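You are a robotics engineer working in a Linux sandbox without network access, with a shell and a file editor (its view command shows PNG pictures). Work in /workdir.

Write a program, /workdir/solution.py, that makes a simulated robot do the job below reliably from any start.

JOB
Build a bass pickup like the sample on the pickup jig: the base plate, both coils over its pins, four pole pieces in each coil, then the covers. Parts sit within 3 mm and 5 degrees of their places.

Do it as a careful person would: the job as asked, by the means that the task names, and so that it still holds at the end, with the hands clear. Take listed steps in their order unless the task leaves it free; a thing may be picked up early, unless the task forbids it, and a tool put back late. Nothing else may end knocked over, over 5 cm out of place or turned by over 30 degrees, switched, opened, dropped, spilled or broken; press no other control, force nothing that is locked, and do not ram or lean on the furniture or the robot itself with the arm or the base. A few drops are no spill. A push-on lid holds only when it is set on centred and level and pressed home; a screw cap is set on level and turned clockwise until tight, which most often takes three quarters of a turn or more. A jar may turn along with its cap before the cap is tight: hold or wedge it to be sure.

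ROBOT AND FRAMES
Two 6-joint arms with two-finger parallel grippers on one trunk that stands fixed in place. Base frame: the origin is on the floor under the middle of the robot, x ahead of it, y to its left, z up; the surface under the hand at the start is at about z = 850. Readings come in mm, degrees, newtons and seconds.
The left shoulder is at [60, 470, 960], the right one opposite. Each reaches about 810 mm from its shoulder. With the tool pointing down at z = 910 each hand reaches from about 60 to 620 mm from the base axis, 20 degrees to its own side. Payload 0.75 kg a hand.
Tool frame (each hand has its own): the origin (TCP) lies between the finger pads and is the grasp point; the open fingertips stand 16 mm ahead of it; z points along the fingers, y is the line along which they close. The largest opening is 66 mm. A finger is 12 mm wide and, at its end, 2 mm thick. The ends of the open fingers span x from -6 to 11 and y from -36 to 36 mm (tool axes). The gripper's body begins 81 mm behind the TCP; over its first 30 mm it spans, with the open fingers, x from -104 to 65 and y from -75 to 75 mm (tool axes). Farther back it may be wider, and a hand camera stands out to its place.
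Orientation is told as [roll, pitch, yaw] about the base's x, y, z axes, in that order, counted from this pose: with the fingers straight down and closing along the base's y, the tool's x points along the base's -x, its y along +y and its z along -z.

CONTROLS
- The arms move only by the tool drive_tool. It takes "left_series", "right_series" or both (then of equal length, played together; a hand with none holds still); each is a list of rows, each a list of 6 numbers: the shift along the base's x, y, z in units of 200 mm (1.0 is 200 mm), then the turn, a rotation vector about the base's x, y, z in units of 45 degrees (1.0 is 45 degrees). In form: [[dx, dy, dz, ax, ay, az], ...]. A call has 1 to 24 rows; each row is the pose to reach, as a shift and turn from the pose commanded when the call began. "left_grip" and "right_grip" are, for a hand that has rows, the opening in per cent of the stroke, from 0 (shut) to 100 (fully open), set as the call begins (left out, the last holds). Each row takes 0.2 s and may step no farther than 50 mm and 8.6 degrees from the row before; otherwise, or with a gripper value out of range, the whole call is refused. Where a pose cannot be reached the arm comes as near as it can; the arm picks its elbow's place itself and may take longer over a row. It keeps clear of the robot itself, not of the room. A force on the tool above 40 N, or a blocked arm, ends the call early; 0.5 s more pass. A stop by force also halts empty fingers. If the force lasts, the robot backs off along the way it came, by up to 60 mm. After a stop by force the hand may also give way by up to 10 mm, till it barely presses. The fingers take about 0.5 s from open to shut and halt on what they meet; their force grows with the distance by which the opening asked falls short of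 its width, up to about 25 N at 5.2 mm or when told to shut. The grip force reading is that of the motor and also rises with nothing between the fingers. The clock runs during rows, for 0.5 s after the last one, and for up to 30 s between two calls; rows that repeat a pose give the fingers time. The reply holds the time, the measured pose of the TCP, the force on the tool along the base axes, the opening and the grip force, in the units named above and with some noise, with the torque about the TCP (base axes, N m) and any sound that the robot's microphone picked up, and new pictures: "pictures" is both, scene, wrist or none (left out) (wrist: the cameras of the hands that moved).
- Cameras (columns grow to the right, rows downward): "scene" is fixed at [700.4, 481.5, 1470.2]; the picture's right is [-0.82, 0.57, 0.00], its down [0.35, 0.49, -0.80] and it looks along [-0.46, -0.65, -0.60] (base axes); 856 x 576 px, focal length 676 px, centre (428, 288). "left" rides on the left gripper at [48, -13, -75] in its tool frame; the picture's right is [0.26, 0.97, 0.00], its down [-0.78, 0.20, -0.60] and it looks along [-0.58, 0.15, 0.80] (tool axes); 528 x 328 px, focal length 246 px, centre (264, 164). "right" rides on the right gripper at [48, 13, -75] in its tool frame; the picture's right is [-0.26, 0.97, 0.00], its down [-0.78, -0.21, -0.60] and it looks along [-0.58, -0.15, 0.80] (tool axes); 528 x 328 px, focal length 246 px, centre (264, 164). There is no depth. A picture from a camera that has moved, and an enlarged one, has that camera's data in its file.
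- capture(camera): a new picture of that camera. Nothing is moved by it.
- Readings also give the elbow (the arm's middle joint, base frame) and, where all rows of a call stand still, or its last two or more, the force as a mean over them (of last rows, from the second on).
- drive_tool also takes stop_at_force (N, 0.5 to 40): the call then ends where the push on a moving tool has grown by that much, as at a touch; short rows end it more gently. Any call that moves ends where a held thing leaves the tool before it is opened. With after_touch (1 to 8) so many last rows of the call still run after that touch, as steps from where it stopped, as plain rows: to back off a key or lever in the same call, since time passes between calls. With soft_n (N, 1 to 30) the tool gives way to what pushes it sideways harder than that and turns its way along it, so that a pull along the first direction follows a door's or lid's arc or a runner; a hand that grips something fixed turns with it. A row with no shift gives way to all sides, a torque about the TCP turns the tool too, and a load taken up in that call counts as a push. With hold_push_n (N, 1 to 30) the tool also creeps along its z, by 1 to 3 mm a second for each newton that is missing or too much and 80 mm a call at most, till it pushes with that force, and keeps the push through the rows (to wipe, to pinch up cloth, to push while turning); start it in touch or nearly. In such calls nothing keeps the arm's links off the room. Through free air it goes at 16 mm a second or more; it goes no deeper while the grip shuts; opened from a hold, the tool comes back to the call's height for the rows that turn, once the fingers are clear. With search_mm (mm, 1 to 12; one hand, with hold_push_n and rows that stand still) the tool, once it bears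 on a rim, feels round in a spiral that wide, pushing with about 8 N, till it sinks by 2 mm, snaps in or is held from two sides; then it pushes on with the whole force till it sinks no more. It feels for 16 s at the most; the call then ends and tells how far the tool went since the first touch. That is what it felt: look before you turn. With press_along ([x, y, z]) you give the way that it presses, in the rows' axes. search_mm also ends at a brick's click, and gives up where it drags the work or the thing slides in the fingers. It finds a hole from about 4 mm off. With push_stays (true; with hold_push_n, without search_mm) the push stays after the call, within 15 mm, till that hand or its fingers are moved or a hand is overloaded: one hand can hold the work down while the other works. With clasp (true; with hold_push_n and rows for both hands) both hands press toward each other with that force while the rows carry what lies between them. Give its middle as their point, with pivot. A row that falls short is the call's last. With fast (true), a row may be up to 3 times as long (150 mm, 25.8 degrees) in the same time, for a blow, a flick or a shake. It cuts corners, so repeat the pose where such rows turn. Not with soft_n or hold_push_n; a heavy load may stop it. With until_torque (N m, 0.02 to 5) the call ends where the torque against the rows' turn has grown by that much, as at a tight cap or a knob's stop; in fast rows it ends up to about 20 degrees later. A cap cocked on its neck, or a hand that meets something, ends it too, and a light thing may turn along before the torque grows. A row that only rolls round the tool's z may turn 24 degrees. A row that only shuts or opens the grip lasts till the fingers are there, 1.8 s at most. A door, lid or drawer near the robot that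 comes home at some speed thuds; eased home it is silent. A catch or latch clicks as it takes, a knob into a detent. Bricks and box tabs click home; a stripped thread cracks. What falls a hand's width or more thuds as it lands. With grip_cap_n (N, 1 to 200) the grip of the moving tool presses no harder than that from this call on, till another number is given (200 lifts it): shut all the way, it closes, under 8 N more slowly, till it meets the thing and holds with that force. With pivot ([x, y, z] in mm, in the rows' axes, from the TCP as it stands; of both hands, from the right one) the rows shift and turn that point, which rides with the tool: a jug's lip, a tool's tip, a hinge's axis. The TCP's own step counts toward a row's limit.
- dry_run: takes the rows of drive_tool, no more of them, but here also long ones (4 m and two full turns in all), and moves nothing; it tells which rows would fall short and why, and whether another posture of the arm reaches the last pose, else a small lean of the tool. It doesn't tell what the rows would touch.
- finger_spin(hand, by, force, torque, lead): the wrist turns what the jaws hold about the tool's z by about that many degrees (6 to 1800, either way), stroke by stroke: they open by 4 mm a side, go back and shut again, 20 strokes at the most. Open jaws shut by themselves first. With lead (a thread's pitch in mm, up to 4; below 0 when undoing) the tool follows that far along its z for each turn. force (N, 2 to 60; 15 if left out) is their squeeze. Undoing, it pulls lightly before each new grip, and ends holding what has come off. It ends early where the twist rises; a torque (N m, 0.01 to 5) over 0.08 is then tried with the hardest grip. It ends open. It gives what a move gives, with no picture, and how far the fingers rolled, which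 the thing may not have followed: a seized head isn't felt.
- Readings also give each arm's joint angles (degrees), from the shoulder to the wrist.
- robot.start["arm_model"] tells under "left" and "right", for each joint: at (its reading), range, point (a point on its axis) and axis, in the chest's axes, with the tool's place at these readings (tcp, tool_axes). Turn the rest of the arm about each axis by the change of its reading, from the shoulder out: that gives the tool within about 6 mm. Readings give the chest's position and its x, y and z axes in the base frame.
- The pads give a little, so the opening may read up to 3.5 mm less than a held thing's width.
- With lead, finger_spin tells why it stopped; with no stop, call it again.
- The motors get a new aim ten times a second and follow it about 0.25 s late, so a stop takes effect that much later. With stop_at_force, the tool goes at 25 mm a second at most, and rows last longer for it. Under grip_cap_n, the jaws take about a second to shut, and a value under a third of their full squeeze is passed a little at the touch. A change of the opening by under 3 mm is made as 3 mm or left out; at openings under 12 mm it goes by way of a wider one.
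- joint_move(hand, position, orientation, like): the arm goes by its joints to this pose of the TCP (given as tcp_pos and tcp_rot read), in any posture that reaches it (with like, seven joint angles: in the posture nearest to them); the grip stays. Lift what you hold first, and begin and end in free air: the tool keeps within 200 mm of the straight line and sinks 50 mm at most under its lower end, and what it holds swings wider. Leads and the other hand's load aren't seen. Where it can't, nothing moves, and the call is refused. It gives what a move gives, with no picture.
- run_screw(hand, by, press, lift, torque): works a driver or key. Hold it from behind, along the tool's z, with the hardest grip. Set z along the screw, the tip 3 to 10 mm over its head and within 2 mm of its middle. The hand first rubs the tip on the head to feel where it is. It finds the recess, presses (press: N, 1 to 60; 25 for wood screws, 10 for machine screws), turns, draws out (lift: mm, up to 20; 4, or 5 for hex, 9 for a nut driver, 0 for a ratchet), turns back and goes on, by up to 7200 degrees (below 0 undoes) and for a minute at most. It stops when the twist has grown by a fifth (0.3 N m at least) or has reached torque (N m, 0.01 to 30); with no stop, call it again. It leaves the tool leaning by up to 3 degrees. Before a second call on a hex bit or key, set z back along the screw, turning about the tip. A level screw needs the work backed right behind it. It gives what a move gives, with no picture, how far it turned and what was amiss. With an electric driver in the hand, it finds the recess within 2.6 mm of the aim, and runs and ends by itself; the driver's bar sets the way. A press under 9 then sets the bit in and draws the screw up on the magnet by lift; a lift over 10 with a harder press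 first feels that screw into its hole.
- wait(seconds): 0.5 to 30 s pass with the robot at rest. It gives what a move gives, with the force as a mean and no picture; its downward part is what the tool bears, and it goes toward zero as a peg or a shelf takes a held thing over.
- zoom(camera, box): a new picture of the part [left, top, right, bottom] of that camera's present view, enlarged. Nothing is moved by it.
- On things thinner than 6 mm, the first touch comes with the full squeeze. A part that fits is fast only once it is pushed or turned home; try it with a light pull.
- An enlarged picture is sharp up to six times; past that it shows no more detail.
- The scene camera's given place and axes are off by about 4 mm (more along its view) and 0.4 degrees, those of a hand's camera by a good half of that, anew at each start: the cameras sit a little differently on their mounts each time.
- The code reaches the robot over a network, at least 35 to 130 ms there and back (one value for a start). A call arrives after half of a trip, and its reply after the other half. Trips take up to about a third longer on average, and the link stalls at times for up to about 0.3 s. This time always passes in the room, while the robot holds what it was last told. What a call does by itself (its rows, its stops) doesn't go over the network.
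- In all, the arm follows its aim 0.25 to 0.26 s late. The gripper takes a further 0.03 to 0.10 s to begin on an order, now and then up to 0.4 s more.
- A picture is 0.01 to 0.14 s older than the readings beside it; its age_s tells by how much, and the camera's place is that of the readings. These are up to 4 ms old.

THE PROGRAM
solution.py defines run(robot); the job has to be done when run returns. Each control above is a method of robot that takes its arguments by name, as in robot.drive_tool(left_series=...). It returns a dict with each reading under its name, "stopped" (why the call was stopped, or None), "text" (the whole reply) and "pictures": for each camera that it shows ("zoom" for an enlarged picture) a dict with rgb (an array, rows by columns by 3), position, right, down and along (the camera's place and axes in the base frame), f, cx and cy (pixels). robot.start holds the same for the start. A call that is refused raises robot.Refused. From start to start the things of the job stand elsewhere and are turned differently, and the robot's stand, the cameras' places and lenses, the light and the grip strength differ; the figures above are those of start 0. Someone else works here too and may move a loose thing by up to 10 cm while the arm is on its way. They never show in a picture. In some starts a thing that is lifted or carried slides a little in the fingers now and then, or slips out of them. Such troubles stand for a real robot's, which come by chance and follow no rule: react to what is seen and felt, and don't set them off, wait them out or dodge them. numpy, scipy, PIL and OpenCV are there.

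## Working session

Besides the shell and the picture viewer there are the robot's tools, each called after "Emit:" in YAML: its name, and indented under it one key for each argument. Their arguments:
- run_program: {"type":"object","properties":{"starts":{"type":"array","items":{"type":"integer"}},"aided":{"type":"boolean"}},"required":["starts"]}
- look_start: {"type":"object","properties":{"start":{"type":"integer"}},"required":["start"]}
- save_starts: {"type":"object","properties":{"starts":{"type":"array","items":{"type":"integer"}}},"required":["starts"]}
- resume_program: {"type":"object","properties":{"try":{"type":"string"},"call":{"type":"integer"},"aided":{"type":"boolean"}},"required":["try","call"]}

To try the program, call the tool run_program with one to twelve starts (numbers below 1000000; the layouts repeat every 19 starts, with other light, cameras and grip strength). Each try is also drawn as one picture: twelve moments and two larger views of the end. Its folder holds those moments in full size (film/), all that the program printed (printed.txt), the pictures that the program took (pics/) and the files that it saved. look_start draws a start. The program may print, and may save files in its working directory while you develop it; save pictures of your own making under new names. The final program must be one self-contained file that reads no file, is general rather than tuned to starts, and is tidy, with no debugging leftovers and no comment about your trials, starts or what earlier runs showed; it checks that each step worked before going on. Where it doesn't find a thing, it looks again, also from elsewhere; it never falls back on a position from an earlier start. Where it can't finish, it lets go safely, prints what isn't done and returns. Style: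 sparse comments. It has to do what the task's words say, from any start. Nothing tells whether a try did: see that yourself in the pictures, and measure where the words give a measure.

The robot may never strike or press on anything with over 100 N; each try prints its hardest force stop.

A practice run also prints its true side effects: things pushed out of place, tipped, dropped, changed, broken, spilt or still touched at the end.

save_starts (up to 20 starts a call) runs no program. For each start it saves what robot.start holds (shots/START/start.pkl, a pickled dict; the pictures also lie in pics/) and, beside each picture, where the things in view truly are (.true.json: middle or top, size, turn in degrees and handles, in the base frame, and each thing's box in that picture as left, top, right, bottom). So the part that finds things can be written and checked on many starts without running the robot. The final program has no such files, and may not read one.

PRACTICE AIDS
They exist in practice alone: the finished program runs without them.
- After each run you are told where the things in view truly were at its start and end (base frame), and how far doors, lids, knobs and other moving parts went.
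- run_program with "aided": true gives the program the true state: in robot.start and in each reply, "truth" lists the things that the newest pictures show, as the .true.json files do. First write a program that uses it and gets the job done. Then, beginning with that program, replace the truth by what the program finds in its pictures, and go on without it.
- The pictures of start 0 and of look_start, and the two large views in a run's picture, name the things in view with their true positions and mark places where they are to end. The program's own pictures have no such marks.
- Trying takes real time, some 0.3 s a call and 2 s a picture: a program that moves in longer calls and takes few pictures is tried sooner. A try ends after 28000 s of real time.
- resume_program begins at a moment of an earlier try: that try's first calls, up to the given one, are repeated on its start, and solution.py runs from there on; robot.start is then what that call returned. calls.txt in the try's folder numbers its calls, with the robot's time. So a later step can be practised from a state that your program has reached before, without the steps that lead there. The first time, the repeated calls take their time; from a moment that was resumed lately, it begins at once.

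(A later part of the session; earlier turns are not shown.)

```bash
cd /workdir/src; cat c_world.py d_find.py
```

```text
# ---------------------------------------------------------------- what is known

COUNTS = {'jig': 1, 'sample': 1, 'holder': 1, 'plate': 1, 'rest': 1, 'cover': 2, 'coil': 2, 'pole': 8}
LOOK_NOISE = spread(0.08, 0.08, 0.1, 0.08, 0.08, 0.06)
RESTING = spread(0.001, 0.001, 0.15, 0.08, 0.08, 0.001)


class Thing:
    def __init__(self, kind, T):
        self.kind, self.shape, self.T = kind, SHAPES[kind], T
        self.grain, self.enough, self.faintest = (0.5, 20, 0.22) if kind == 'pole' else (1.0, 35, 0.35)
        self.slot = None
        self.placed = False
        self.failures = 0

    @property
    def middle(self):
        return apply(self.T, UP * self.shape.size[2] / 2)

    @property
    def corners(self):
        return apply(self.T, self.shape.corners)

    @property
    def body(self):
        grid = itertools.product(np.linspace(-0.5, 0.5, 9), np.linspace(-0.5, 0.5, 5), np.linspace(0, 1, 5))
        return apply(self.T, list(grid) * self.shape.size)

    @property
    def upright(self):
        return (abs(self.T[2, 2]) if self.kind == 'pole' else self.T[2, 2]) > 0.99

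    @property
    def tumbled(self):
        return is_tumbled(self.kind, self.T)

    def levelled(self):
        """The pose turned about the middle till a side is level."""
        R = Rotation.align_vectors([UP], [self.T[:3, :3] @ top_side(self.T)])[0].as_matrix()
        return pose(R, self.middle - R @ self.middle) @ self.T

    def nudge(self, step):
        self.T = self.T @ twist(step)

    def own(self, S):
        """A covariance in the base's axes, as one in the thing's frame; a pole piece has no spin."""
        free = np.diag([1, 1, 1, 1, 1, self.kind != 'pole'])
        return free @ rebased(S, inv(self.T) @ pose(p=self.middle)) @ free

    def distance(self, X):
        return self.shape.distance((X - self.T[:3, 3]) @ self.T[:3, :3])


class World:
    """The filter. Its members are things and cameras, each with a slot of error states."""

    def __init__(self):
        self.P = np.zeros((0, 0))
        self.members = []
        self.clues = []
        self.falls = {kind: [] for kind in COUNTS}
        self.lost_at = None

    @property
    def things(self):
        return [m for m in self.members if isinstance(m, Thing)]

    @property
    def carry(self):
        """The height at which things pass over all the others."""
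        return max([TABLE + 68] + [t.corners[:, 2].max() + 12 for t in self.things if t.tumbled])

    def of_kind(self, kind):
        return [t for t in self.things if t.kind == kind]

    def loose(self, kind):
        return [t for t in self.of_kind(kind) if not t.placed]

    def lacks(self, kind):
        return len(self.of_kind(kind)) < COUNTS[kind]

    def add(self, member, cov):
        member.slot = np.arange(len(self.P), len(self.P) + len(cov))
        self.P = np.pad(self.P, (0, len(cov)))
        self.members.append(member)
        self.loosen(member, cov)
        return member

    def remove(self, member):
        if member in self.members:
            self.members.remove(member)
            keep = np.delete(np.arange(len(self.P)), member.slot)
            self.P = self.P[np.ix_(keep, keep)]
            for other in self.members:
                other.slot = np.searchsorted(keep, other.slot)

    def put(self, thing, T, play, base=None):
        """Enters a thing anew, as resting at a pose; on a base, it shares the base's errors."""
        self.remove(thing)
        thing.T = T
        self.add(thing, thing.own(RESTING + play))
        if base:
            link = np.eye(len(self.P))
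            link[np.ix_(thing.slot, base.slot)] = adjoint(inv(T) @ base.T)
            self.P = link @ self.P @ link.T

    def forget(self, thing, point, fallen=True):
        """Drops what is known of a thing, which is then looked for around the point."""
        self.remove(thing)
        self.clues.clear()
        self.falls[thing.kind] += [point[:2]] * fallen
        self.lost_at = point

    def lose(self, thing, point, why, fallen=True):
        self.forget(thing, point, fallen)
        return Loss(f'the {thing.kind} {why}')

    def loosen(self, member, cov):
        self.P[np.ix_(member.slot, member.slot)] += cov

    def outline(self, thing, camera, M):
        """The edges of a thing that the camera can see when the thing has the pose M in its frame."""
        eye = inv(M)[:3, 3]
        edges = thing.shape.all_in_view(eye) if thing.kind in BLOCKS and not thing.upright else thing.shape.in_view(eye)
        for other in self.things if camera is not None else []:
            if other is not thing and norm(other.T[:3, 3] - (camera @ M)[:3, 3]) < 200:
                into = inv(other.T) @ thing.T
                edges = edges[~other.shape.hides(apply(inv(other.T), camera[:3, 3]), apply(into, edges[:, :3]))]
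        return edges

    def predict(self, source, thing):
        camera, moves = source.camera()
        J = np.zeros((6, len(self.P)))
        J[:, source.slot] = -adjoint(inv(thing.T)) @ moves
        J[:, thing.slot] = np.eye(6)
        return inv(camera) @ thing.T, J

    def fit(self, picture, thing, M, S):
        camera = picture.source.camera()[0]
        fit = locate(picture, M, S, lambda at: self.outline(thing, camera, at), thing.grain)
        if thing.kind == 'pole' and is_lying(thing.T) and fit.seen:
            across = unit(np.cross(fit.M[:3, 2], fit.M[:3, 3]))
            fit.quality += 0.5 * gleam(picture, fit.M, np.outer((-2.5, -1.2, 0, 1.2, 2.5), across)[:, None]).max()
        elif thing.kind == 'pole' and fit.seen:
            # An empty bore has much the same outline, but not the grey of steel.
            end = picture.pixels(apply(fit.M, [UP * 19 * (thing.T[2, 2] > 0)]))
            colour = sample(picture.soft(1.5), end[None])
            fit.quality *= 1 if colour.min() >= 0.35 * colour.max() else 0.5
        return fit

    def match(self, picture, thing, slack=0.0):
        """Looks for a thing where it is expected, with the given further uncertainty."""
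        M, J = self.predict(picture.source, thing)
        S = J @ self.P @ J.T + LOOK_NOISE + slack
        fit = self.fit(picture, thing, M, S)
        miss = untwist(inv(M) @ fit.M)
        fit.surprise = miss @ np.linalg.solve(S - slack, miss)
        return fit

    def update(self, source, thing, fit):
        total = np.zeros(len(self.P))
        for _ in range(3):
            M, J = self.predict(source, thing)
            PJ = self.P @ J.T
            damp = inv(np.eye(6) + fit.H @ (J @ PJ + LOOK_NOISE))
            step = PJ @ damp @ (fit.b - fit.H @ (untwist(inv(fit.M) @ M) - J @ total)) - total
            total += step
            for member in self.members:
                member.nudge(step[member.slot])
        self.P -= PJ @ damp @ fit.H @ PJ.T
        self.P = (self.P + self.P.T) / 2

    def see(self, picture, thing, slack=0.0):
        """Matches a thing and learns from it. With slack, the thing may have moved by that much."""
        fit, doubtful = self.match(picture, thing), np.any(slack)
        if doubtful and not (convincing(thing, fit, 0.2) and fit.surprise < 30):
            wider = self.match(picture, thing, slack)
            if convincing(thing, wider, 0.12) and (wider.quality > fit.quality + 0.06 or fit.surprise >= 30):
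                self.loosen(thing, slack)
                fit, fit.surprise = wider, 0.0
        if not convincing(thing, fit, 0.07 * doubtful) or fit.surprise > 60:
            return False
        self.update(picture.source, thing, fit)
        return True

    def clearance(self, X, ignore=()):
        """The least distance of the points from the things, up to 30 mm."""
        low, high = X.min(0), X.max(0)
        near = [t for t in self.things if t not in ignore
                and np.maximum(low - t.T[:3, 3], t.T[:3, 3] - high).max() < 30 + 0.7 * t.shape.size.max()]
        return min([30.0] + [t.distance(X).min() for t in near])


def convincing(thing, fit, margin=0.0):
    return fit.quality > thing.faintest + margin + 0.01 * max(0, thing.enough - fit.seen)


def camera_of(shot):
    u, _, vt = np.linalg.svd(np.stack([shot['right'], shot['down'], shot['along']], 1))
    return pose(u @ vt, shot['position'])


class Scene:
    """The fixed camera."""

    def __init__(self, robot, world):
        self.robot, self.T = robot, camera_of(robot.start['pictures']['scene'])
        world.add(self, spread(4, 4, 9, 0.4, 0.4, 0.4))

    def camera(self):
        return self.T, adjoint(self.T)

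    def nudge(self, step):
        self.T = self.T @ twist(step)

    def panorama(self, area, scale=3):
        """The whole view, made sharp by enlarged pictures where it shows the area."""
        whole = Picture.of(self.robot.capture(camera='scene')['pictures']['scene'], self)
        rgb = cv2.resize(whole.rgb, None, fx=scale, fy=scale, interpolation=cv2.INTER_CUBIC).astype(np.float32)
        centre = (whole.centre + 0.5) * scale - 0.5
        wanted = whole.pixels(apply(inv(self.T), ground_grid(area, TABLE + 10, 15)).reshape(-1, 3))
        tile = whole.size // scale
        for cell in itertools.product(range(scale), repeat=2):
            corner = tile * cell
            if ((wanted > corner) & (wanted < corner + tile)).all(1).any():
                box = [int(v) for v in (*corner, *(corner + tile))]
                part = Picture.of(self.robot.zoom(camera='scene', box=box)['pictures']['zoom'], self)
                ratio = scale * whole.f / part.f
                shift = centre - ratio * part.centre - corner * scale
                window = np.s_[box[1] * scale:box[3] * scale, box[0] * scale:box[2] * scale]
                sharp = cv2.warpAffine(part.rgb.astype(np.float32), np.c_[np.eye(2) * ratio, shift],
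                                       rgb[window].shape[1::-1], borderMode=cv2.BORDER_REPLICATE)
                rgb[window] = sharp + cv2.GaussianBlur(rgb[window] - sharp, (0, 0), 10)
        return Picture(np.clip(rgb, 0, 255).astype(np.uint8), whole.f * scale, centre, self)


# ---------------------------------------------------------------- finding things

BENCH = (180, 700, -660, 440)
PROPPED = spread(1, 1, 2, 7, 7, 5)
ANYWHERE = spread(30, 30, 0, 0, 0, 20)
CHANCE = 0.2
Clue = collections.namedtuple('Clue', 'thing T ray merit')
STANDING = [flat(0, 0, TABLE)]
LYING = [flat(0, 0, TABLE + 4, yaw) @ pose(turn([0, np.pi / 2, 0])) @ pose(p=-9.5 * UP)
         for yaw in np.arange(0, np.pi, np.pi / 12)]
LEANING = [flat(0, 0, 1.7, yaw) @ pose(turn([0, 27 * DEG, 0]), (-1.2, 0, 0)) for yaw in np.arange(0, 2 * np.pi, np.pi / 6)]


def square(point, reach):
    return point[0] - reach, point[0] + reach, point[1] - reach, point[1] + reach


def fill_outline(mask, uv):
    cv2.fillConvexPoly(mask, cv2.convexHull(np.int32(np.clip(uv, -2e4, 2e4).round())), 1)


def unexplained(world, picture, kind):
    """The picture with the known things masked, save the coils on which a pole piece may have landed."""
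    camera, mask = picture.source.camera()[0], picture.mask.astype(np.uint8)
    for thing in [t for t in world.things if not (t.placed and t.kind == 'coil' and kind == 'pole')]:
        M = inv(camera) @ thing.T
        edges = world.outline(thing, camera, M)
        if len(edges) and apply(M, thing.shape.corners)[:, 2].min() > 30:
            scale = picture.f / M[2, 3]
            _, uv, along = picture.project(M, edges)
            if thing.kind in ('jig', 'holder', 'rest', 'plate'):
                for a, b in zip(uv - 2.4 * scale * along, uv + 2.4 * scale * along):
                    cv2.line(mask, tuple(np.int32(a).tolist()), tuple(np.int32(b).tolist()), 1, int(1.5 * scale) + 1)
            else:
                fill_outline(mask, picture.pixels(apply(M, thing.shape.corners)))
    return picture.masked(mask)


def supported(world, kind, T, eye):
    """The pose moved along the line of sight until the thing rests on the table or on whatever is under it."""
    thing = Thing(kind, T)
    ray = (eye - thing.middle) / (eye - thing.middle)[2]
    drop = ray * (TABLE - thing.corners[:, 2].min())
    heights = np.arange(45.0, 0.0, -1.0)
    feet = np.r_[(thing.middle + drop)[:2], TABLE - 0.5] + heights[:, None] * ray
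    inside = np.any([np.zeros(len(feet), bool)] + [t.distance(feet) < 0 for t in world.things if t.kind != 'pole'], axis=0)
    return pose(p=drop + ray * heights[inside].max(initial=0.0)) @ T


def pole_likeness(world, picture, thing, fit):
    """High only where the end, both flanks and the foot all show, and the end is the lighter part."""
    edges = world.outline(thing, picture.source.camera()[0], fit.M)
    if len(edges) < 20:
        return 0.0
    _, uv, along = picture.project(fit.M, edges)
    eye = inv(fit.M)[:3, 3]
    near = edges[:, 2] > 18
    flank = np.abs(edges[:, 5]) > 0.9
    left = edges[:, :2] @ [-eye[1], eye[0]] > 0
    parts = [near & ~flank & left, near & ~flank & ~left, flank & left, flank & ~left, ~near & ~flank]
    close = picture.around(uv, 25)
    shift = close.centre - picture.centre
    scores = [close.agreement(uv[None, p] + shift, along[p], 0.2 * picture.f / fit.M[2, 3])[0]
              for p in parts if p.sum() >= 4]
    if len(scores) < 4:
        return 0.0
    likeness = np.mean(np.sqrt(np.maximum(scores, 0))) ** 2
    body = np.r_[unit(eye[:2]) * 4, 0]
    points = apply(fit.M, [UP * 19, body + UP * 14, body + UP * 10])
    end, *flanks = sample(close.soft(1.0), close.pixels(points)[None])[0].min(1)
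    return likeness + 0.3 * np.clip((end - np.mean(flanks)) / (end + 10) - 0.15, -0.6, 0.15)


def candidates(world, fresh, kind, area, askew):
    camera, shape = fresh.source.camera()[0], SHAPES[kind]
    if kind == 'rest':
        return [raised(t.T, TABLE - t.T[2, 3]) for t in world.of_kind('plate')]
    if kind == 'plate':
        return scan_tops(fresh, camera, shape, TABLE + REST_HEIGHT, area, 3)
    if kind == 'sample':
        # Its sign stands behind it, as seen from the robot.
        return [T @ flat(0, 0, 0, np.pi * (T[:2, 1] @ T[:2, 3] < 0)) for T in scan_tops(fresh, camera, shape, TABLE, area, 6)]
    if kind in ('jig', 'holder'):
        return scan_tops(fresh, camera, shape, TABLE, area, 3)
    if kind != 'pole':
        return [supported(world, kind, T, camera[:3, 3]) for T in scan_tops(fresh, camera, shape, TABLE, area, 6)]
    found = [supported(world, kind, T, camera[:3, 3]) for way in [(STANDING, rod_outline)] + [(LYING, gleam)] * askew
             for T in scan_rods(fresh, camera, *way, area, 30 if area is BENCH else 5)]
    for holder, (x, y) in itertools.product(world.of_kind('holder'), SOCKETS):
        socket = holder.T @ flat(x, y, SOCKET_FLOOR)
        if area[0] < socket[0, 3] < area[1] and area[2] < socket[1, 3] < area[3]:
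            found += [socket] + [socket @ T for T in LEANING] * askew
    return found


class Sighting:
    """A guess at a thing, fitted to the picture and rated."""

    def __init__(self, world, picture, kind, T, askew, propped=False):
        self.thing = thing = Thing(kind, T)
        self.slack = RESTING + PROPPED * (propped or is_askew(T))
        camera, moves = picture.source.camera()
        errors = adjoint(pose(p=-thing.middle)) @ moves
        _, _, height, roll, pitch, _ = np.diag(errors @ world.P[np.ix_(*[picture.source.slot] * 2)] @ errors.T)
        if kind == 'plate' or (propped and kind != 'pole'):
            self.slack, height = self.slack + spread(0, 0, 8, 0, 0, 0), height + 50
        ray = np.r_[(camera[:3, 3] - thing.middle) / (camera[2, 3] - thing.middle[2]), 0, 0, 0]
        shift, yaw = {'pole': (0.8, 5), 'rest': (4, 2)}.get(kind, (1.5, 2))
        S = (spread(shift, shift, 0.1, 0.2, 0.2, yaw) + PROPPED * (self.slack[3, 3] > DEG ** 2)
             + np.outer(ray, ray) * (height + 1) + np.diag([0, 0, 0, roll, pitch, 0]))
        self.fit = world.fit(picture, thing, inv(camera) @ T, thing.own(S) + LOOK_NOISE / 10)
        self.merit = self.fit.quality if self.fit.seen >= thing.enough else 0.0
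        if kind == 'pole' and is_lying(T):
            self.merit -= 0.06
        elif kind == 'pole' and self.merit:
            in_socket = any(holder.distance(T[None, :3, 3])[0] < -5 for holder in world.of_kind('holder'))
            self.merit = pole_likeness(world, picture, thing, self.fit) + 0.08 * in_socket
        elif kind in BLOCKS and askew:
            self.merit -= 0.17 + 0.002 * max(0, 110 - self.fit.seen)
        self.merit -= propped * {'plate': 0, 'pole': 0.1}.get(kind, 0.04)
        self.T, self.ray = camera @ self.fit.M, unit(ray[:3])
        if propped and kind != 'pole':
            thing.T = self.T

    def confirms(self, other):
        """Whether the same was seen in the same place from another side."""
        middles = [apply(s.T, UP * s.thing.shape.size[2] / 2) for s in (self, other)]
        alike = self.T[:3, 2] @ other.T[:3, 2]
        return (other.thing.kind == self.thing.kind and norm(middles[0] - middles[1]) < 6 and self.ray @ other.ray < 0.97
                and (alike if self.thing.kind == 'cover' else abs(alike)) > 0.95)

    def is_new(self, world, eye):
        thing = self.thing
        core = np.vstack([thing.middle] + [(thing.corners + thing.middle) / 2] * (thing.kind != 'plate'))
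        ray = unit(thing.middle - eye)
        room = world.clearance(core, world.of_kind('holder') if thing.kind == 'pole' else ())
        floats = thing.tumbled and is_askew(thing.T) and world.clearance(thing.body) > 6
        return (room > (-3 if thing.kind == 'plate' else 0.5) and not floats
                and all(norm(np.cross(ray, other.middle - thing.middle)) > 10 for other in world.of_kind(thing.kind)))


def sightings(world, picture, kind, area, askew):
    """Guesses at things of a kind, best first."""
    fresh, camera = unexplained(world, picture, kind), picture.source.camera()[0]
    eye, found = camera[:3, 3], []

    def guess(poses, propped=False):
        found.extend([Sighting(world, fresh if kind == 'pole' else picture, kind, T, askew, propped) for T in poses])
        found.sort(key=lambda s: -s.merit)
        return [s for s in found if s.merit > CHANCE and s.is_new(world, eye)]

    best = guess(candidates(world, fresh, kind, area, askew))
    if not askew or area is BENCH:
        return best
    best = guess([s.thing.T for s in found[:4]], True)
    if kind not in BLOCKS or all(norm(np.reshape(area, (2, 2)).mean(1) - fall) > 150 for fall in world.falls[kind]):
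        return best
    if not best or best[0].merit < 0.44:
        best = guess(scan_tumbled(fresh, camera, SHAPES[kind], area, 48), True)
        best = guess([supported(world, kind, s.thing.levelled(), eye) for s in best[:8]])
    return [s for s in best if all(s.merit > rival.merit - 0.1 or norm(s.thing.middle - rival.thing.middle) > 30 for rival in best)]


def detect(world, picture, kind, area=BENCH, askew=False, least=0.42, avoid=()):
    """Adds missing things of a kind that clearly show in the picture; returns the doubtful places."""
    eye, hints = picture.source.camera()[0][:3, 3], []
    found = sightings(world, picture, kind, area, askew) if world.lacks(kind) else []
    for sighting in found:
        chance = CHANCE / 2 if kind in BLOCKS and askew else CHANCE
        backing = max([clue.merit - chance for clue in world.clues if sighting.confirms(clue)], default=0.0)
        sighting.merit += backing
        sighting.sure = sighting.merit > least and (backing or not sighting.thing.tumbled)
    for sighting in sorted(found, key=lambda s: -s.merit):
        thing = sighting.thing
        if not world.lacks(kind) or not sighting.is_new(world, eye):
            continue
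        if sighting.sure and all(norm(thing.middle - spot) > 10 for spot in avoid):
            world.add(thing, thing.own(sighting.slack + ANYWHERE))
            world.update(picture.source, thing, sighting.fit)
        else:
            world.clues.append(sighting)
            if all(norm(thing.middle - hint) > 20 for hint in hints):
                hints.append(thing.middle)
    return hints
```

```bash
cd /workdir/src; cat e_arm.py f_plan.py
```

```text
# ---------------------------------------------------------------- arms
# The hand's frame has the tool's axes and its origin midway between the fingertips.

DOWN = np.diag([-1.0, 1.0, -1.0])
TIP = pose(p=(2.9, 0, 16.2))
UPPER_ARM, FOREARM, HAND = np.array([59.55, 0, 300]), 300.0, 199.7
REACH = 593.0
STROKE = 66.0
# How far the command has to lead each joint when it turns backward and forward, and more so under load.
LEAD = np.array([[-0.16, -0.13, -0.83, -0.15, -0.25, -0.16], [0.15, 0.23, 0.0, 0.15, 0.2, 0.16]]) * DEG
LEAD_BY_LOAD = np.array([[0, -1.6, 0, 0, 0, 0], [0, -0.53, 0, 0, 0, 0]]) * DEG


def finger_section(width, back):
    """Inner and outer corners of the finger on the +y side, so far behind its tip."""
    xs, ys = (-5 - 0.341 * back, 5 + 0.194 * back), (width / 2 + 0.09 * back, width / 2 + 1.6 + 0.442 * back)
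    return np.array([(x, y, -back) for x in xs for y in ys])


def finger_edges(width):
    rows = []
    for side in SIDES:
        (rear, _, front, outer), (rear_up, _, _, outer_up) = (finger_section(width, b) * [1, side, 1] for b in (0, 25))
        rows += [line(outer, outer_up, 20), line(front, rear, 10), line(rear, rear_up, 20)]
    return np.vstack(rows)


@functools.lru_cache
def hand_points(width):
    """Points on the fingers, and on the underside of the gripper's body."""
    sections = [finger_section(width, back) for back in (0, 3, 7, 12, 18, 25, 33, 42, 52)]
    fingers = [s[:2] + (s[2:] - s[:2]) * k for s in sections for k in np.linspace(0, 1, 4)]
    body = list(itertools.product(np.linspace(-107, 62, 9), np.linspace(-75, 75, 11), [-97]))
    return np.vstack([f * [1, side, 1] for f in fingers for side in SIDES]), np.array(body)


def span(kind, grasp):
    """How wide a part is between the fingers."""
    return WIDTHS[kind] if abs(grasp[1, 1]) > 0.7 else SHAPES[kind].size[2]


class Arm:
    def __init__(self, robot, world, side):
        self.robot, self.world, self.side = robot, world, side
        start = robot.start
        self.shoulder = np.add(start['chest position'], start['arm_model'][side]['point'][1])
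        self.eye = inv(TIP) @ inv(self.tool_reading(start)) @ camera_of(start['pictures'][side])
        self.knows_fingers = self.calibrated = False
        # Joint offsets, sag under weight, the hand's mounting, and what changes from place to place.
        self.errors = np.zeros(21)
        self.wander = spread(0.35, 0.35, 0.35, 0.15, 0.15, 0.15)
        cov = np.diag(np.square(np.r_[[1.8 * DEG] * 6, [0.6 * DEG] * 3, [0.7] * 3, [0.25 * DEG] * 3, [0] * 6]))
        cov[15:, 15:] = self.wander
        world.add(self, cov)
        self.learned = np.zeros_like(LEAD)
        # The held thing, and the hand's pose in its frame: when it was taken, and as last seen.
        self.held, self.taken, self.grasp = None, None, None
        self.push = 0.0
        self.q = self.joints(self.tool_reading(start))
        self.width = start[side + '_grip_width']

    def tool_reading(self, reply):
        R = Rotation.from_euler('xyz', reply[self.side + '_tcp_rot'], degrees=True).as_matrix()
        return pose(R @ DOWN, reply[self.side + '_tcp_pos'])

    def chain(self, q):
        """The tool's pose, and a point and the direction of each joint's axis."""
        frames = list(itertools.accumulate(
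            (turn(np.eye(3)[axis] * angle) for axis, angle in zip((2, 1, 1, 2, 1, 2), q)), np.matmul))
        elbow = self.shoulder + frames[1] @ UPPER_ARM
        wrist = elbow + frames[2][:, 2] * FOREARM
        axes = np.array([R[:, axis] for R, axis in zip(frames, (2, 1, 1, 2, 1, 2))])
        return pose(frames[5], wrist + frames[5][:, 2] * HAND), np.array([self.shoulder] * 2 + [elbow] + [wrist] * 3), axes

    def joints(self, tool):
        w = tool[:3, 3] - tool[:3, 2] * HAND - self.shoulder
        upper, span, bend = norm(UPPER_ARM), norm(w), np.arctan2(UPPER_ARM[0], UPPER_ARM[2])
        heading = np.arctan2(w[1], w[0])
        lift = np.arccos(np.clip((upper ** 2 + span ** 2 - FOREARM ** 2) / (2 * upper * span), -1, 1))
        shoulder = np.arctan2(norm(w[:2]), w[2]) - lift - bend
        elbow = np.arccos(np.clip((span ** 2 - upper ** 2 - FOREARM ** 2) / (2 * upper * FOREARM), -1, 1)) + bend
        R = (turn(UP * heading) @ turn([0, shoulder + elbow, 0])).T @ tool[:3, :3]
        return np.array([heading, shoulder, elbow, np.arctan2(R[1, 2], R[0, 2]),
                         np.arccos(np.clip(R[2, 2], -1, 1)), np.arctan2(R[2, 1], -R[2, 0])])

    def loads(self, q):
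        """Rough weight moments on shoulder, elbow and wrist, as a map from sag terms to joints."""
        tool, points, axes = self.chain(q)
        hand = (points[3] + tool[:3, 3]) / 2
        moments = np.zeros((6, 3))
        for k, (joint, centre) in enumerate(((1, (points[2] + points[3] + hand) / 3), (2, hand), (4, hand))):
            moments[joint, k] = np.cross(centre - points[joint], -UP) @ axes[joint] / (350 if k < 2 else 200)
        return moments

    def mounting(self):
        return TIP @ twist(self.errors[9:15] + self.errors[15:])

    @property
    def hand(self):
        return self.chain(self.q + self.errors[:6] + self.loads(self.q) @ self.errors[6:9])[0] @ self.mounting()

    def camera(self):
        loads = self.loads(self.q)
        tool, points, axes = self.chain(self.q + self.errors[:6] + loads @ self.errors[6:9])
        hand, swings = tool @ self.mounting(), np.hstack([np.cross(points, axes), axes]).T
        return hand @ self.eye, np.hstack([swings, swings @ loads, adjoint(hand), adjoint(hand)])

    def nudge(self, step):
        self.errors += step

    def wrist(self, hand):
        return hand[:3, 3] - hand[:3, :3] @ (TIP[:3, 3] + UP * HAND) - self.shoulder

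    def solve(self, hand):
        """The joint readings at which the hand truly has this pose."""
        q = self.joints(hand @ inv(self.mounting()))
        return q - self.errors[:6] - self.loads(q) @ self.errors[6:9]

    def reaches(self, hand):
        if not 200 < norm(self.wrist(hand)) < REACH:
            return False
        q = self.joints(hand @ inv(TIP)) / DEG
        return -95 < q[1] < 65 and q[2] < 165 and abs(q[3]) < 100 and 15 < q[4] < 120 and abs(q[5]) < 165

    def drawn_in(self, hand):
        w = self.wrist(hand)
        excess = norm(w[:2]) - np.sqrt(max((REACH + 2) ** 2 - w[2] ** 2, 0))
        return pose(p=np.r_[unit(w[:2]) * -max(excess, 0), 0]) @ hand

    def read(self, reply):
        q = self.joints(self.tool_reading(reply))
        change = untwist(inv(self.chain(self.q)[0]) @ self.chain(q)[0])
        kept = 0.985 * np.exp(-norm(change[:3]) / 150 - norm(change[3:]))
        self.q, self.width, self.push = q, reply[self.side + '_grip_width'], reply[self.side + '_force'][2]
        states, P = self.slot[15:], self.world.P
        self.errors[15:] *= kept
        P[states] *= kept
        P[:, states] *= kept
        P[np.ix_(states, states)] += (1 - kept ** 2) * self.wander
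        self.check_hold()

    def check_hold(self):
        if self.held and not -4 < self.width - span(self.held.kind, self.taken) < 2:
            thing, self.held = self.held, None
            raise self.world.lose(thing, self.hand[:3, 3], 'is not in the fingers')

    def drive(self, q, splits=2):
        """Commands the joints; a refused move is tried again in two halves."""
        tool = self.chain(q)[0]
        like = np.insert(q / DEG * ([-1, 1, 1, -1, 1, -1] if self.side == 'left' else 1), 2, 0)
        try:
            self.read(self.robot.joint_move(
                hand=self.side, position=tool[:3, 3].tolist(), like=like.tolist(),
                orientation=Rotation.from_matrix(tool[:3, :3] @ DOWN).as_euler('xyz', degrees=True).tolist()))
        except self.robot.Refused as refusal:
            if not splits:
                raise Mishap(f'the {self.side} arm cannot go there: {refusal}') from None
            self.drive((self.q + q) / 2, splits - 1)
            self.drive(q, splits - 1)

    def move(self, hand, free=True):
        """One move, with each joint led by as much as its friction holds it back."""
        before, goal = self.q, self.solve(hand)
        way = np.clip((goal - before) / (0.05 * DEG), -1, 1)
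        lead = LEAD + LEAD_BY_LOAD * self.loads(goal)[1, 0] + self.learned
        self.drive(goal + lead.mean(0) + way * (lead[1] - lead[0]) / 2)
        asked, made = np.abs(goal - before), (self.q - before) * np.sign(way)
        for j in np.flatnonzero((asked > 0.04 * DEG) & (asked < 12 * DEG) & free):
            stuck, slid = made[j] < asked[j] / 3, made[j] > 0.3 * DEG
            gain = (0.2 if stuck or slid else 0.1) * (1 if j < 3 else 0.5)
            self.learned[int(way[j] > 0), j] += gain * np.clip(goal[j] - self.q[j], -0.4 * DEG, 0.4 * DEG)
        self.learned = np.clip(self.learned, -0.8 * DEG, 0.8 * DEG)

    def offset(self, hand):
        """Sideways and upward distance from a pose, of the fingertips or the underside of what they hold."""
        points = apply(inv(self.grasp), self.held.shape.corners[::2] * 0.8) if self.held else np.zeros((1, 3))
        miss = apply(self.hand, points) - apply(hand, points)
        return norm(miss[:, :2], axis=1).max(), miss[:, 2].mean()

    def settle(self, hand, within=0.5, tries=3):
        for _ in range(tries):
            aside, above = self.offset(hand)
            if aside < within and abs(above) < 2.5 * within:
                break
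            self.move(hand)

    def lower(self, hand):
        """A short move down; tells whether it got there without being held up."""
        for limit in 1.3, 1.8:
            self.move(hand, free=False)
            above = self.offset(hand)[1]
            if above < limit or (above < 2.4 and self.push < 4):
                return True
        return False

    def rise(self, dz):
        """Straight out; the first move only takes up the play in the joints."""
        hand = self.hand
        for height in (0.6, 12.0, dz) if dz > 20 else (0.6, dz):
            self.move(self.drawn_in(withdrawn(hand, height)), free=height > 12)

    def lowest(self, hand):
        points = np.vstack(hand_points(round(self.width)))
        if self.held:
            points = np.vstack([points, apply(inv(self.grasp), self.held.shape.corners)])
        return apply(hand, points)[:, 2].min()

    def travel(self, hand):
        """Up to a safe height, across to above the pose, and down to it."""
        if norm(hand[:2, 3] - self.hand[:2, 3]) > 15 or norm(untwist(inv(hand) @ self.hand)[3:]) > 12 * DEG:
            carry = self.world.carry
            if self.lowest(self.hand) < carry - 8:
                self.move(self.drawn_in(raised(self.hand, carry - self.lowest(self.hand))))
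            above = self.drawn_in(raised(hand, max(0, carry - self.lowest(hand))))
            self.cross(above, min(self.lowest(above), self.lowest(self.hand)) - 6)
            if self.lowest(hand) >= carry:
                return
        self.move(self.drawn_in(hand))

    def cross(self, hand, floor, depth=0):
        halfway = self.chain((self.joints(self.hand @ inv(TIP)) + self.joints(hand @ inv(TIP))) / 2)[0] @ TIP
        if self.lowest(halfway) < floor and depth < 2:
            self.cross(self.drawn_in(raised(halfway, floor + 8 - self.lowest(halfway))), floor, depth + 1)
            self.cross(hand, floor, depth + 1)
        else:
            self.move(hand)

    def park(self, swing=0.0):
        hand = flat(*self.shoulder, swing * np.sign(self.shoulder[1])) @ pose(DOWN, (190, 0, 110))
        if norm(hand[:3, 3] - self.hand[:3, 3]) > 40:
            self.travel(hand)

    def grip(self, width):
        orders = {self.side + '_series': [[0.0] * 6], self.side + '_grip': float(np.clip(100 * width / STROKE, 0, 100))}
        self.read(self.robot.drive_tool(**orders))
        return self.width

    def look(self, points=None, margin=0.0):
        """A picture from the hand's camera, enlarged to the given points with a margin in mm."""
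        self.read(self.robot.wait(seconds=0.5))
        shot = self.robot.start['pictures'][self.side]
        whole = Picture.of(shot, self)
        zoom = 1.0
        if points is not None:
            X = apply(inv(self.camera()[0]), points)
            uv, pad = whole.pixels(X), margin * whole.f / np.median(X[:, 2])
            low, high = np.maximum(uv.min(0) - pad, 0), np.minimum(uv.max(0) + pad, whole.size)
            zoom = min(5.0, *(whole.size / np.maximum(high - low, 1)))
        if zoom < 1.25:
            picture = Picture.of(self.robot.capture(camera=self.side)['pictures'][self.side], self)
        else:
            size = whole.size / zoom
            corner = np.clip((low + high - size) / 2, 0, whole.size - size)
            box = [int(v) for v in (*corner, *(corner + size))]
            picture = Picture.of(self.robot.zoom(camera=self.side, box=box)['pictures']['zoom'], self)
        if self.knows_fingers:
            picture.mask = self.finger_mask(picture)
        return picture

    def finger_mask(self, picture):
        mask = np.zeros(picture.mask.shape, np.uint8)
        wedge = np.vstack([finger_section(self.width, back) for back in (0, 62)])
        root = np.array(list(itertools.product((-26, 17), (self.width / 2 + 6, self.width / 2 + 36), (-40, -66))))
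        for side, solid in itertools.product(SIDES, (wedge, root)):
            fill_outline(mask, picture.pixels(apply(inv(self.eye), solid * [1, side, 1])))
        return cv2.dilate(mask, np.ones((2 * int(2 + picture.f / 500) + 1,) * 2, np.uint8)) > 0

    def fingers_hide(self, X):
        """Which of the points in the camera's frame lie behind a finger."""
        x, y, z = np.moveaxis(apply(self.eye, X[:, None] * np.linspace(0.5, 1, 30)[:, None]), 2, 0)
        depth = np.abs(y) - self.width / 2
        return ((z < 0.5) & (x > -5.5 + 0.341 * z) & (x < 5.5 - 0.194 * z)
                & (depth > -0.3 - 0.09 * z) & (depth < 2 - 0.442 * z)).any(1)

    def find_fingers(self):
        """Measures where the camera sits on the hand, from the outline of the open fingers."""
        edges = finger_edges(self.grip(STROKE))
        picture = self.look(apply(self.hand, edges[:, :3]), 4)
        fit = locate(picture, inv(self.eye), spread(2.5, 2.5, 2.5, 0.25, 0.25, 0.25), lambda M: edges, 0.6)
        if fit.quality > 0.45:
            self.eye, self.knows_fingers = inv(fit.M), True
        return self.knows_fingers


# ---------------------------------------------------------------- planning

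# Where the fingertips may go in the thing's frame, best first.
GRIPS = {'plate': [(28, -17, -3.0), (40, -17, -3.0), (28, -17, 0.3)],
         'coil': [(0, 0, 5.0), (0, 0, 9.0), (18, 0, 8.0), (-18, 0, 8.0)],
         'cover': [(0, 0, 6.5), (0, 0, 11.0), (20, 0, 10.0), (-20, 0, 10.0)],
         'pole': [(0, 0, 8.5), (0, 0, 12.0), (0, 0, 15.0)]}
# How far a part goes over or into what takes it.
ENTRY = {'plate': 8.5, 'coil': 6.0, 'cover': 14.0, 'pole': 14.0}
# The cost of a pose in which the hand would just brush something; it is never planned.
BRUSHING = 50.0
HALF_TURN = [np.eye(4), flat(0, 0, 0, np.pi)]
ALL_ROUND = [flat(0, 0, 0, yaw) for yaw in np.arange(0, 2 * np.pi, np.pi / 12)]
UPSIDE_DOWN = pose(turn([np.pi, 0, 0]), 19 * UP)


def turning_grasps(size, up, then):
    """Grasps of a block that has one side up, and is to have that or a neighbouring side up."""
    ahead = then if up @ then == 0 else UP if up[0] else ALONG
    frame = pose(np.stack([ahead, np.cross(up, ahead), up], 1), UP * size[2] / 2)
    length, width, height = np.abs(size @ frame[:3, :3]) / 2
    if up @ then < 0 or width > 20:
        return []
    if up @ then == 0:
        ways = [([max(half - (depth if half > 20 else 9), 0) for half in (length, 0, height)], lean, abs(lean - 45) / 10 + 30 / depth)
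                for depth in (20, 10) for lean in (45, 38, 52, 32, 58)]
    else:
        ways = [((x * length, 0, height - depth), lean, 3 * abs(x) + 12 / depth + abs(lean) / 6)
                for x in (0, 0.55, -0.55) for depth in (9, 5) for lean in (0, 20, -20)]
    return sorted([(frame @ pose(turn([0, lean * DEG, 0]) @ DOWN, point) @ S, cost)
                   for point, lean, cost in ways for S in HALF_TURN], key=lambda grasp: grasp[1])


def grasps(kind, source, target):
    """Poses of the hand in the thing's frame, each with its cost, cheapest first."""
    if is_tumbled(kind, source) or is_tumbled(kind, target):
        return turning_grasps(SHAPES[kind].size, top_side(source), top_side(target))
    if is_lying(target):
        return [(pose(turn([0, lean * DEG, 0]) @ DOWN, (-2.0 * np.sign(lean), 0, 9.5)), abs(abs(lean) - 90) / 6)
                for lean in (90, -90, 78, -78, 102, -102)]
    found = []
    leans = (-40, 50, 40, -50) if is_lying(source) else (0, -6, 6, -12, 12, -18, 18, -24, 24, -30, 30)
    for (rank, point), lean in itertools.product(enumerate(GRIPS[kind]), leans):
        R = turn([0, lean * DEG, 0]) @ DOWN
        shift = np.array([10, 0, 5]) * abs(R[0, 2]) * (kind == 'plate')
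        found.append((pose(R, point + shift), min(abs(lean), 30) / 6 + 1.2 * rank))
    return sorted(found, key=lambda grasp: grasp[1])


def twins(kind, T):
    """The poses that are the same as T for a thing of this kind."""
    if kind != 'pole':
        return [T @ S for S in HALF_TURN] if top_side(T)[2] else [T]
    ends = [T, T @ UPSIDE_DOWN]
    if is_lying(T):
        level = unit(np.cross(UP, T[:3, 2]))
        return [pose(np.stack([np.cross(s * level, E[:3, 2]), s * level, E[:3, 2]], 1), E[:3, 3]) for E in ends for s in SIDES]
    return [ends[int(T[2, 2] < 0)] @ S for S in ALL_ROUND]


def stances(kind, side):
    """Poses of a part that rests above the origin with the given side up, turned all ways."""
    size = SHAPES[kind].size
    R = np.stack([np.roll(side, 1), np.cross(side, np.roll(side, 1)), side])
    return [S @ pose(R, UP * abs(size @ side) / 2 - R[:, 2] * size[2] / 2) for S in ALL_ROUND[::3]]


def outside(hull, X):
    return (X[:, :2] @ hull.equations[:, :2].T + hull.equations[:, 2]).max(1)


class Goal:
    """Where a part has to go: on a parent thing, or on a free spot of the table."""

    def __init__(self, kind, local, parent=None):
        self.kind, self.local, self.parent = kind, local, parent
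        self.entry = ENTRY[kind] if parent else 0.0
        self.part = None

    @property
    def T(self):
        return self.parent.T @ self.local if self.parent else self.local

    def options(self):
        return [self.T @ S for S in HALF_TURN] if self.parent else twins(self.kind, self.T)

    def drop(self, grasp):
        """How far above its place a part is let go, as the fingers cannot follow it into a bore."""
        if self.kind != 'pole':
            return 0.0
        return max(0.0, self.entry + 2 - apply(grasp, finger_section(8, 0))[:, 2].min()) * bool(self.parent)

    def nearest(self, thing):
        return max(self.options(), key=lambda T: np.sum(T[:3, :3] * thing.T[:3, :3]))

    def miss(self, thing):
        """How far the top of a part is beside and above where it belongs; a tilt counts as far as it lifts the part."""
        top = thing.shape.corners[1::2] * ([0, 0, 1] if self.kind == 'pole' else 1)
        miss = apply(thing.T, top) - apply(self.nearest(thing), top)
        return norm(miss[:, :2], axis=1).max(), min(miss[:, 2].max(), 2 * miss[:, 2].mean())

    def holds(self, thing):
        aside, above = self.miss(thing)
        return aside < 2.5 and -6 < above < 2.2


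class Planner:
    def __init__(self, world, arms):
        self.world, self.arms = world, arms
        self.outlines = np.zeros((0, 2))
        self.bench = self.charted = self.roughness = None

    def chart(self, picture=None):
        """Only the table between the things found is taken as known, and as free where it looks bare."""
        self.outlines = np.vstack([self.outlines] + [t.corners[:, :2] for t in self.world.things])
        self.bench = ConvexHull(self.outlines)
        self.charted = ConvexHull(np.vstack([self.outlines] + [arm.shoulder[:2] for arm in self.arms]))
        if picture:
            uv = picture.pixels(apply(inv(picture.source.T), ground_grid(BENCH, TABLE, 2)))
            edges = cv2.morphologyEx(sample(picture.soft(1.5), uv), cv2.MORPH_GRADIENT, np.ones((3, 3))).max(2)
            self.roughness = cv2.dilate(np.where(picture.shows(uv), np.minimum(edges, 60), 40), np.ones((15, 15)))

    def strain(self, arm, hand, width, thing):
        """The cost of having the hand at a pose; infinite if it cannot be there."""
        if not (arm.reaches(hand) and arm.reaches(raised(hand, 30))):
            return np.inf
        fingers, body = (apply(hand, points) for points in hand_points(width))
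        points = np.vstack([fingers, body - 6 * UP])
        points = points[points[:, 2] < TABLE + 65]
        gap = min(self.world.clearance(points, [thing]) - 0.8, points[:, 2].min(initial=np.inf) - TABLE + 0.6,
                  45 - outside(self.charted, points).max(initial=0))
        if gap < 0:
            return BRUSHING - gap if gap > -2 else np.inf
        tightness = max(0.0, 12 / (self.world.clearance(points + 5 * UP, [thing]) + 0.5) - 1.8)
        return tightness + 0.1 * abs(arm.joints(hand)[5]) + 3 * abs(hand[2, 1]) + max(0, norm(arm.wrist(hand)) - 560) / 15

    def aims(self, arm, thing, goal, grasp):
        """The cost of putting the held thing into each of the goal's equal poses."""
        hands = [raised(T @ grasp, goal.drop(grasp)) for T in goal.options()]
        return [self.strain(arm, hand, span(thing.kind, grasp) + 6, thing)
                + max(0, norm(arm.wrist(hand)) - 540) / 12 * bool(goal.parent) for hand in hands]

    def plan(self, arm, thing, goal, T):
        """Cost, grasp, pose meant and opening for the best way to take the thing from T to the goal."""
        best, bound, sources = (np.inf, None, None, None), BRUSHING, twins(thing.kind, T)
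        if max(norm((place[:3, 3] - arm.shoulder)[:2]) for place in (T, goal.T)) > 780:
            return best
        for grasp, cost in grasps(thing.kind, T, goal.T):
            cost *= 1.0 if goal.parent else 0.4
            for opening, penalty in (span(thing.kind, grasp) + 12, 0), (span(thing.kind, grasp) + 6, 1.5):
                if cost + penalty < bound:
                    strains = [self.strain(arm, source @ grasp, opening, thing) for source in sources]
                    total = cost + penalty + min(strains)
                    if total < bound:
                        total += min(self.aims(arm, thing, goal, grasp))
                    if total < bound:
                        best, bound = (total, grasp, sources[np.argmin(strains)], opening), total
        return best

    def free_spots(self, thing, arms, count):
        """Places on the table with room for the thing, best first for the given arms."""
        jig, (length, width, _) = self.world.of_kind('jig')[0], thing.shape.size
        grid, roughness = ground_grid(BENCH, TABLE + 2, 8).reshape(-1, 3), self.roughness[::4, ::4].ravel()
        others = [t for t in self.world.things if t is not thing]
        gap = np.min([[t.distance(X) for t in others] + [8 - outside(self.bench, X)]
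                      for X in (grid + k * (length - width) * jig.T[:3, 0] for k in (-0.5, 0, 0.5))], axis=(0, 1))
        room = 0.7 * width + 10
        cost = 150 / np.maximum(gap - room + 8, 1) + norm(grid - jig.middle, axis=1) / 80 + roughness / 15
        for arm in arms:
            cost += np.maximum(0, norm((grid - arm.shoulder)[:, :2], axis=1) - 540) / 10
        spots = [raised(rest.T, REST_HEIGHT) for rest in self.world.of_kind('rest') if thing.kind == 'plate']
        for k in np.argsort(cost):
            if len(spots) < count and gap[k] > room and all(norm(grid[k] - T[:3, 3]) > 50 for T in spots):
                spots.append(flat(*grid[k, :2], TABLE, yaw_of(jig.T)))
        return [Goal(thing.kind, T) for T in spots]

    def route(self, thing, goal):
        """Cost, arm and goal of the next move: straight to the goal, or to a spot where it can be taken better."""
        best = np.inf, None, None
        for arm in [] if thing.tumbled or (thing.kind == 'pole' and not thing.upright) else self.arms:
            best = min(best, (self.plan(arm, thing, goal, thing.T)[0], arm, goal), key=lambda route: route[0])
        for first, second in itertools.product(self.arms, repeat=2) if best[0] > 5 else []:
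            for spot in self.free_spots(thing, (first, second), 4):
                cost = 3 + self.plan(second, thing, goal, spot.T)[0] if best[0] > 6 else np.inf
                if cost < best[0]:
                    best = min(best, (cost + self.plan(first, thing, spot, thing.T)[0], first, spot), key=lambda route: route[0])
        return self.turn_over(thing) if np.isinf(best[0]) else best

    def turn_over(self, thing):
        """A route that puts a fallen part down where and how it can be righted; a block goes by way of its end."""
        ladder, upright = [], [np.eye(4)]
        on_end, side = stances(thing.kind, ALONG) + stances(thing.kind, -ALONG), top_side(thing.T)
        if thing.kind in BLOCKS and side[0]:
            ladder = [(stances(thing.kind, UP), upright), (on_end, upright)]
        elif thing.kind in BLOCKS:
            ladder = [(on_end, stances(thing.kind, UP)[:4]), (stances(thing.kind, side), on_end[::2])]
        elif thing.kind == 'pole' and is_lying(thing.T):
            ladder = [(stances('pole', ALONG), upright)]
        for (now, later), first, second in itertools.product(ladder, self.arms, self.arms):
            for spot, stance in itertools.product(self.free_spots(thing, (first, second), 3), now):
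                laid = Goal(thing.kind, spot.T @ stance)
                roomy = self.world.clearance(Thing(thing.kind, laid.T).body, [thing]) > 8
                cost = self.plan(first, thing, laid, thing.T)[0] if roomy else np.inf
                if cost < BRUSHING and any(self.plan(second, thing, Goal(thing.kind, spot.T @ T), laid.T)[0] < 8 for T in later):
                    return 10 + cost, first, laid
        return np.inf, None, None

    def shove(self, thing):
        """An arm, a pose of its hand and a stroke that push a hemmed-in part toward the open."""
        body = thing.body
        wall = min((t for t in self.world.things if t is not thing), key=lambda t: t.distance(body).min())
        axes = [axis for axis in (*wall.T[:3, :2].T, *thing.T[:3, :3].T)
                if abs(axis[2]) < 0.6 and np.abs(axis @ thing.T[:3, :3]).max() > 0.9]
        for distance, axis, sign in itertools.product((6, 9, 25, 50, 90, 130, 170), axes, SIDES):
            way = sign * unit(axis * [1, 1, 0])
            gaps = [self.world.clearance(body + way * d, [thing]) for d in np.linspace(0, distance, 6)]
            if min(gaps) < -4 or gaps[-1] < 7.5 or outside(self.bench, thing.middle[None] + way * distance)[0] > 10:
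                continue
            stroke = way * (min(distance, 35) + 3)
            rear = np.r_[(thing.middle - way * ((thing.middle - body) @ way).max())[:2], body[:, 2].max()]
            for depth, arm, roll, quarter in itertools.product((7, 3, 1, -0.3), self.arms, (0, 8, -8, 20, -20), range(4)):
                behind = rear - way * (4 + 0.6 * depth if quarter % 2 else 10) - depth * UP
                hand = flat(*behind, np.arctan2(way[1], way[0]) + quarter * np.pi / 2) @ pose(turn(ALONG * roll * DEG) @ DOWN)
                if all(self.strain(arm, pose(p=k * stroke) @ hand, 0, thing) < BRUSHING for k in (0, 0.3, 0.6, 1)):
                    return arm, hand, stroke
        return None
```

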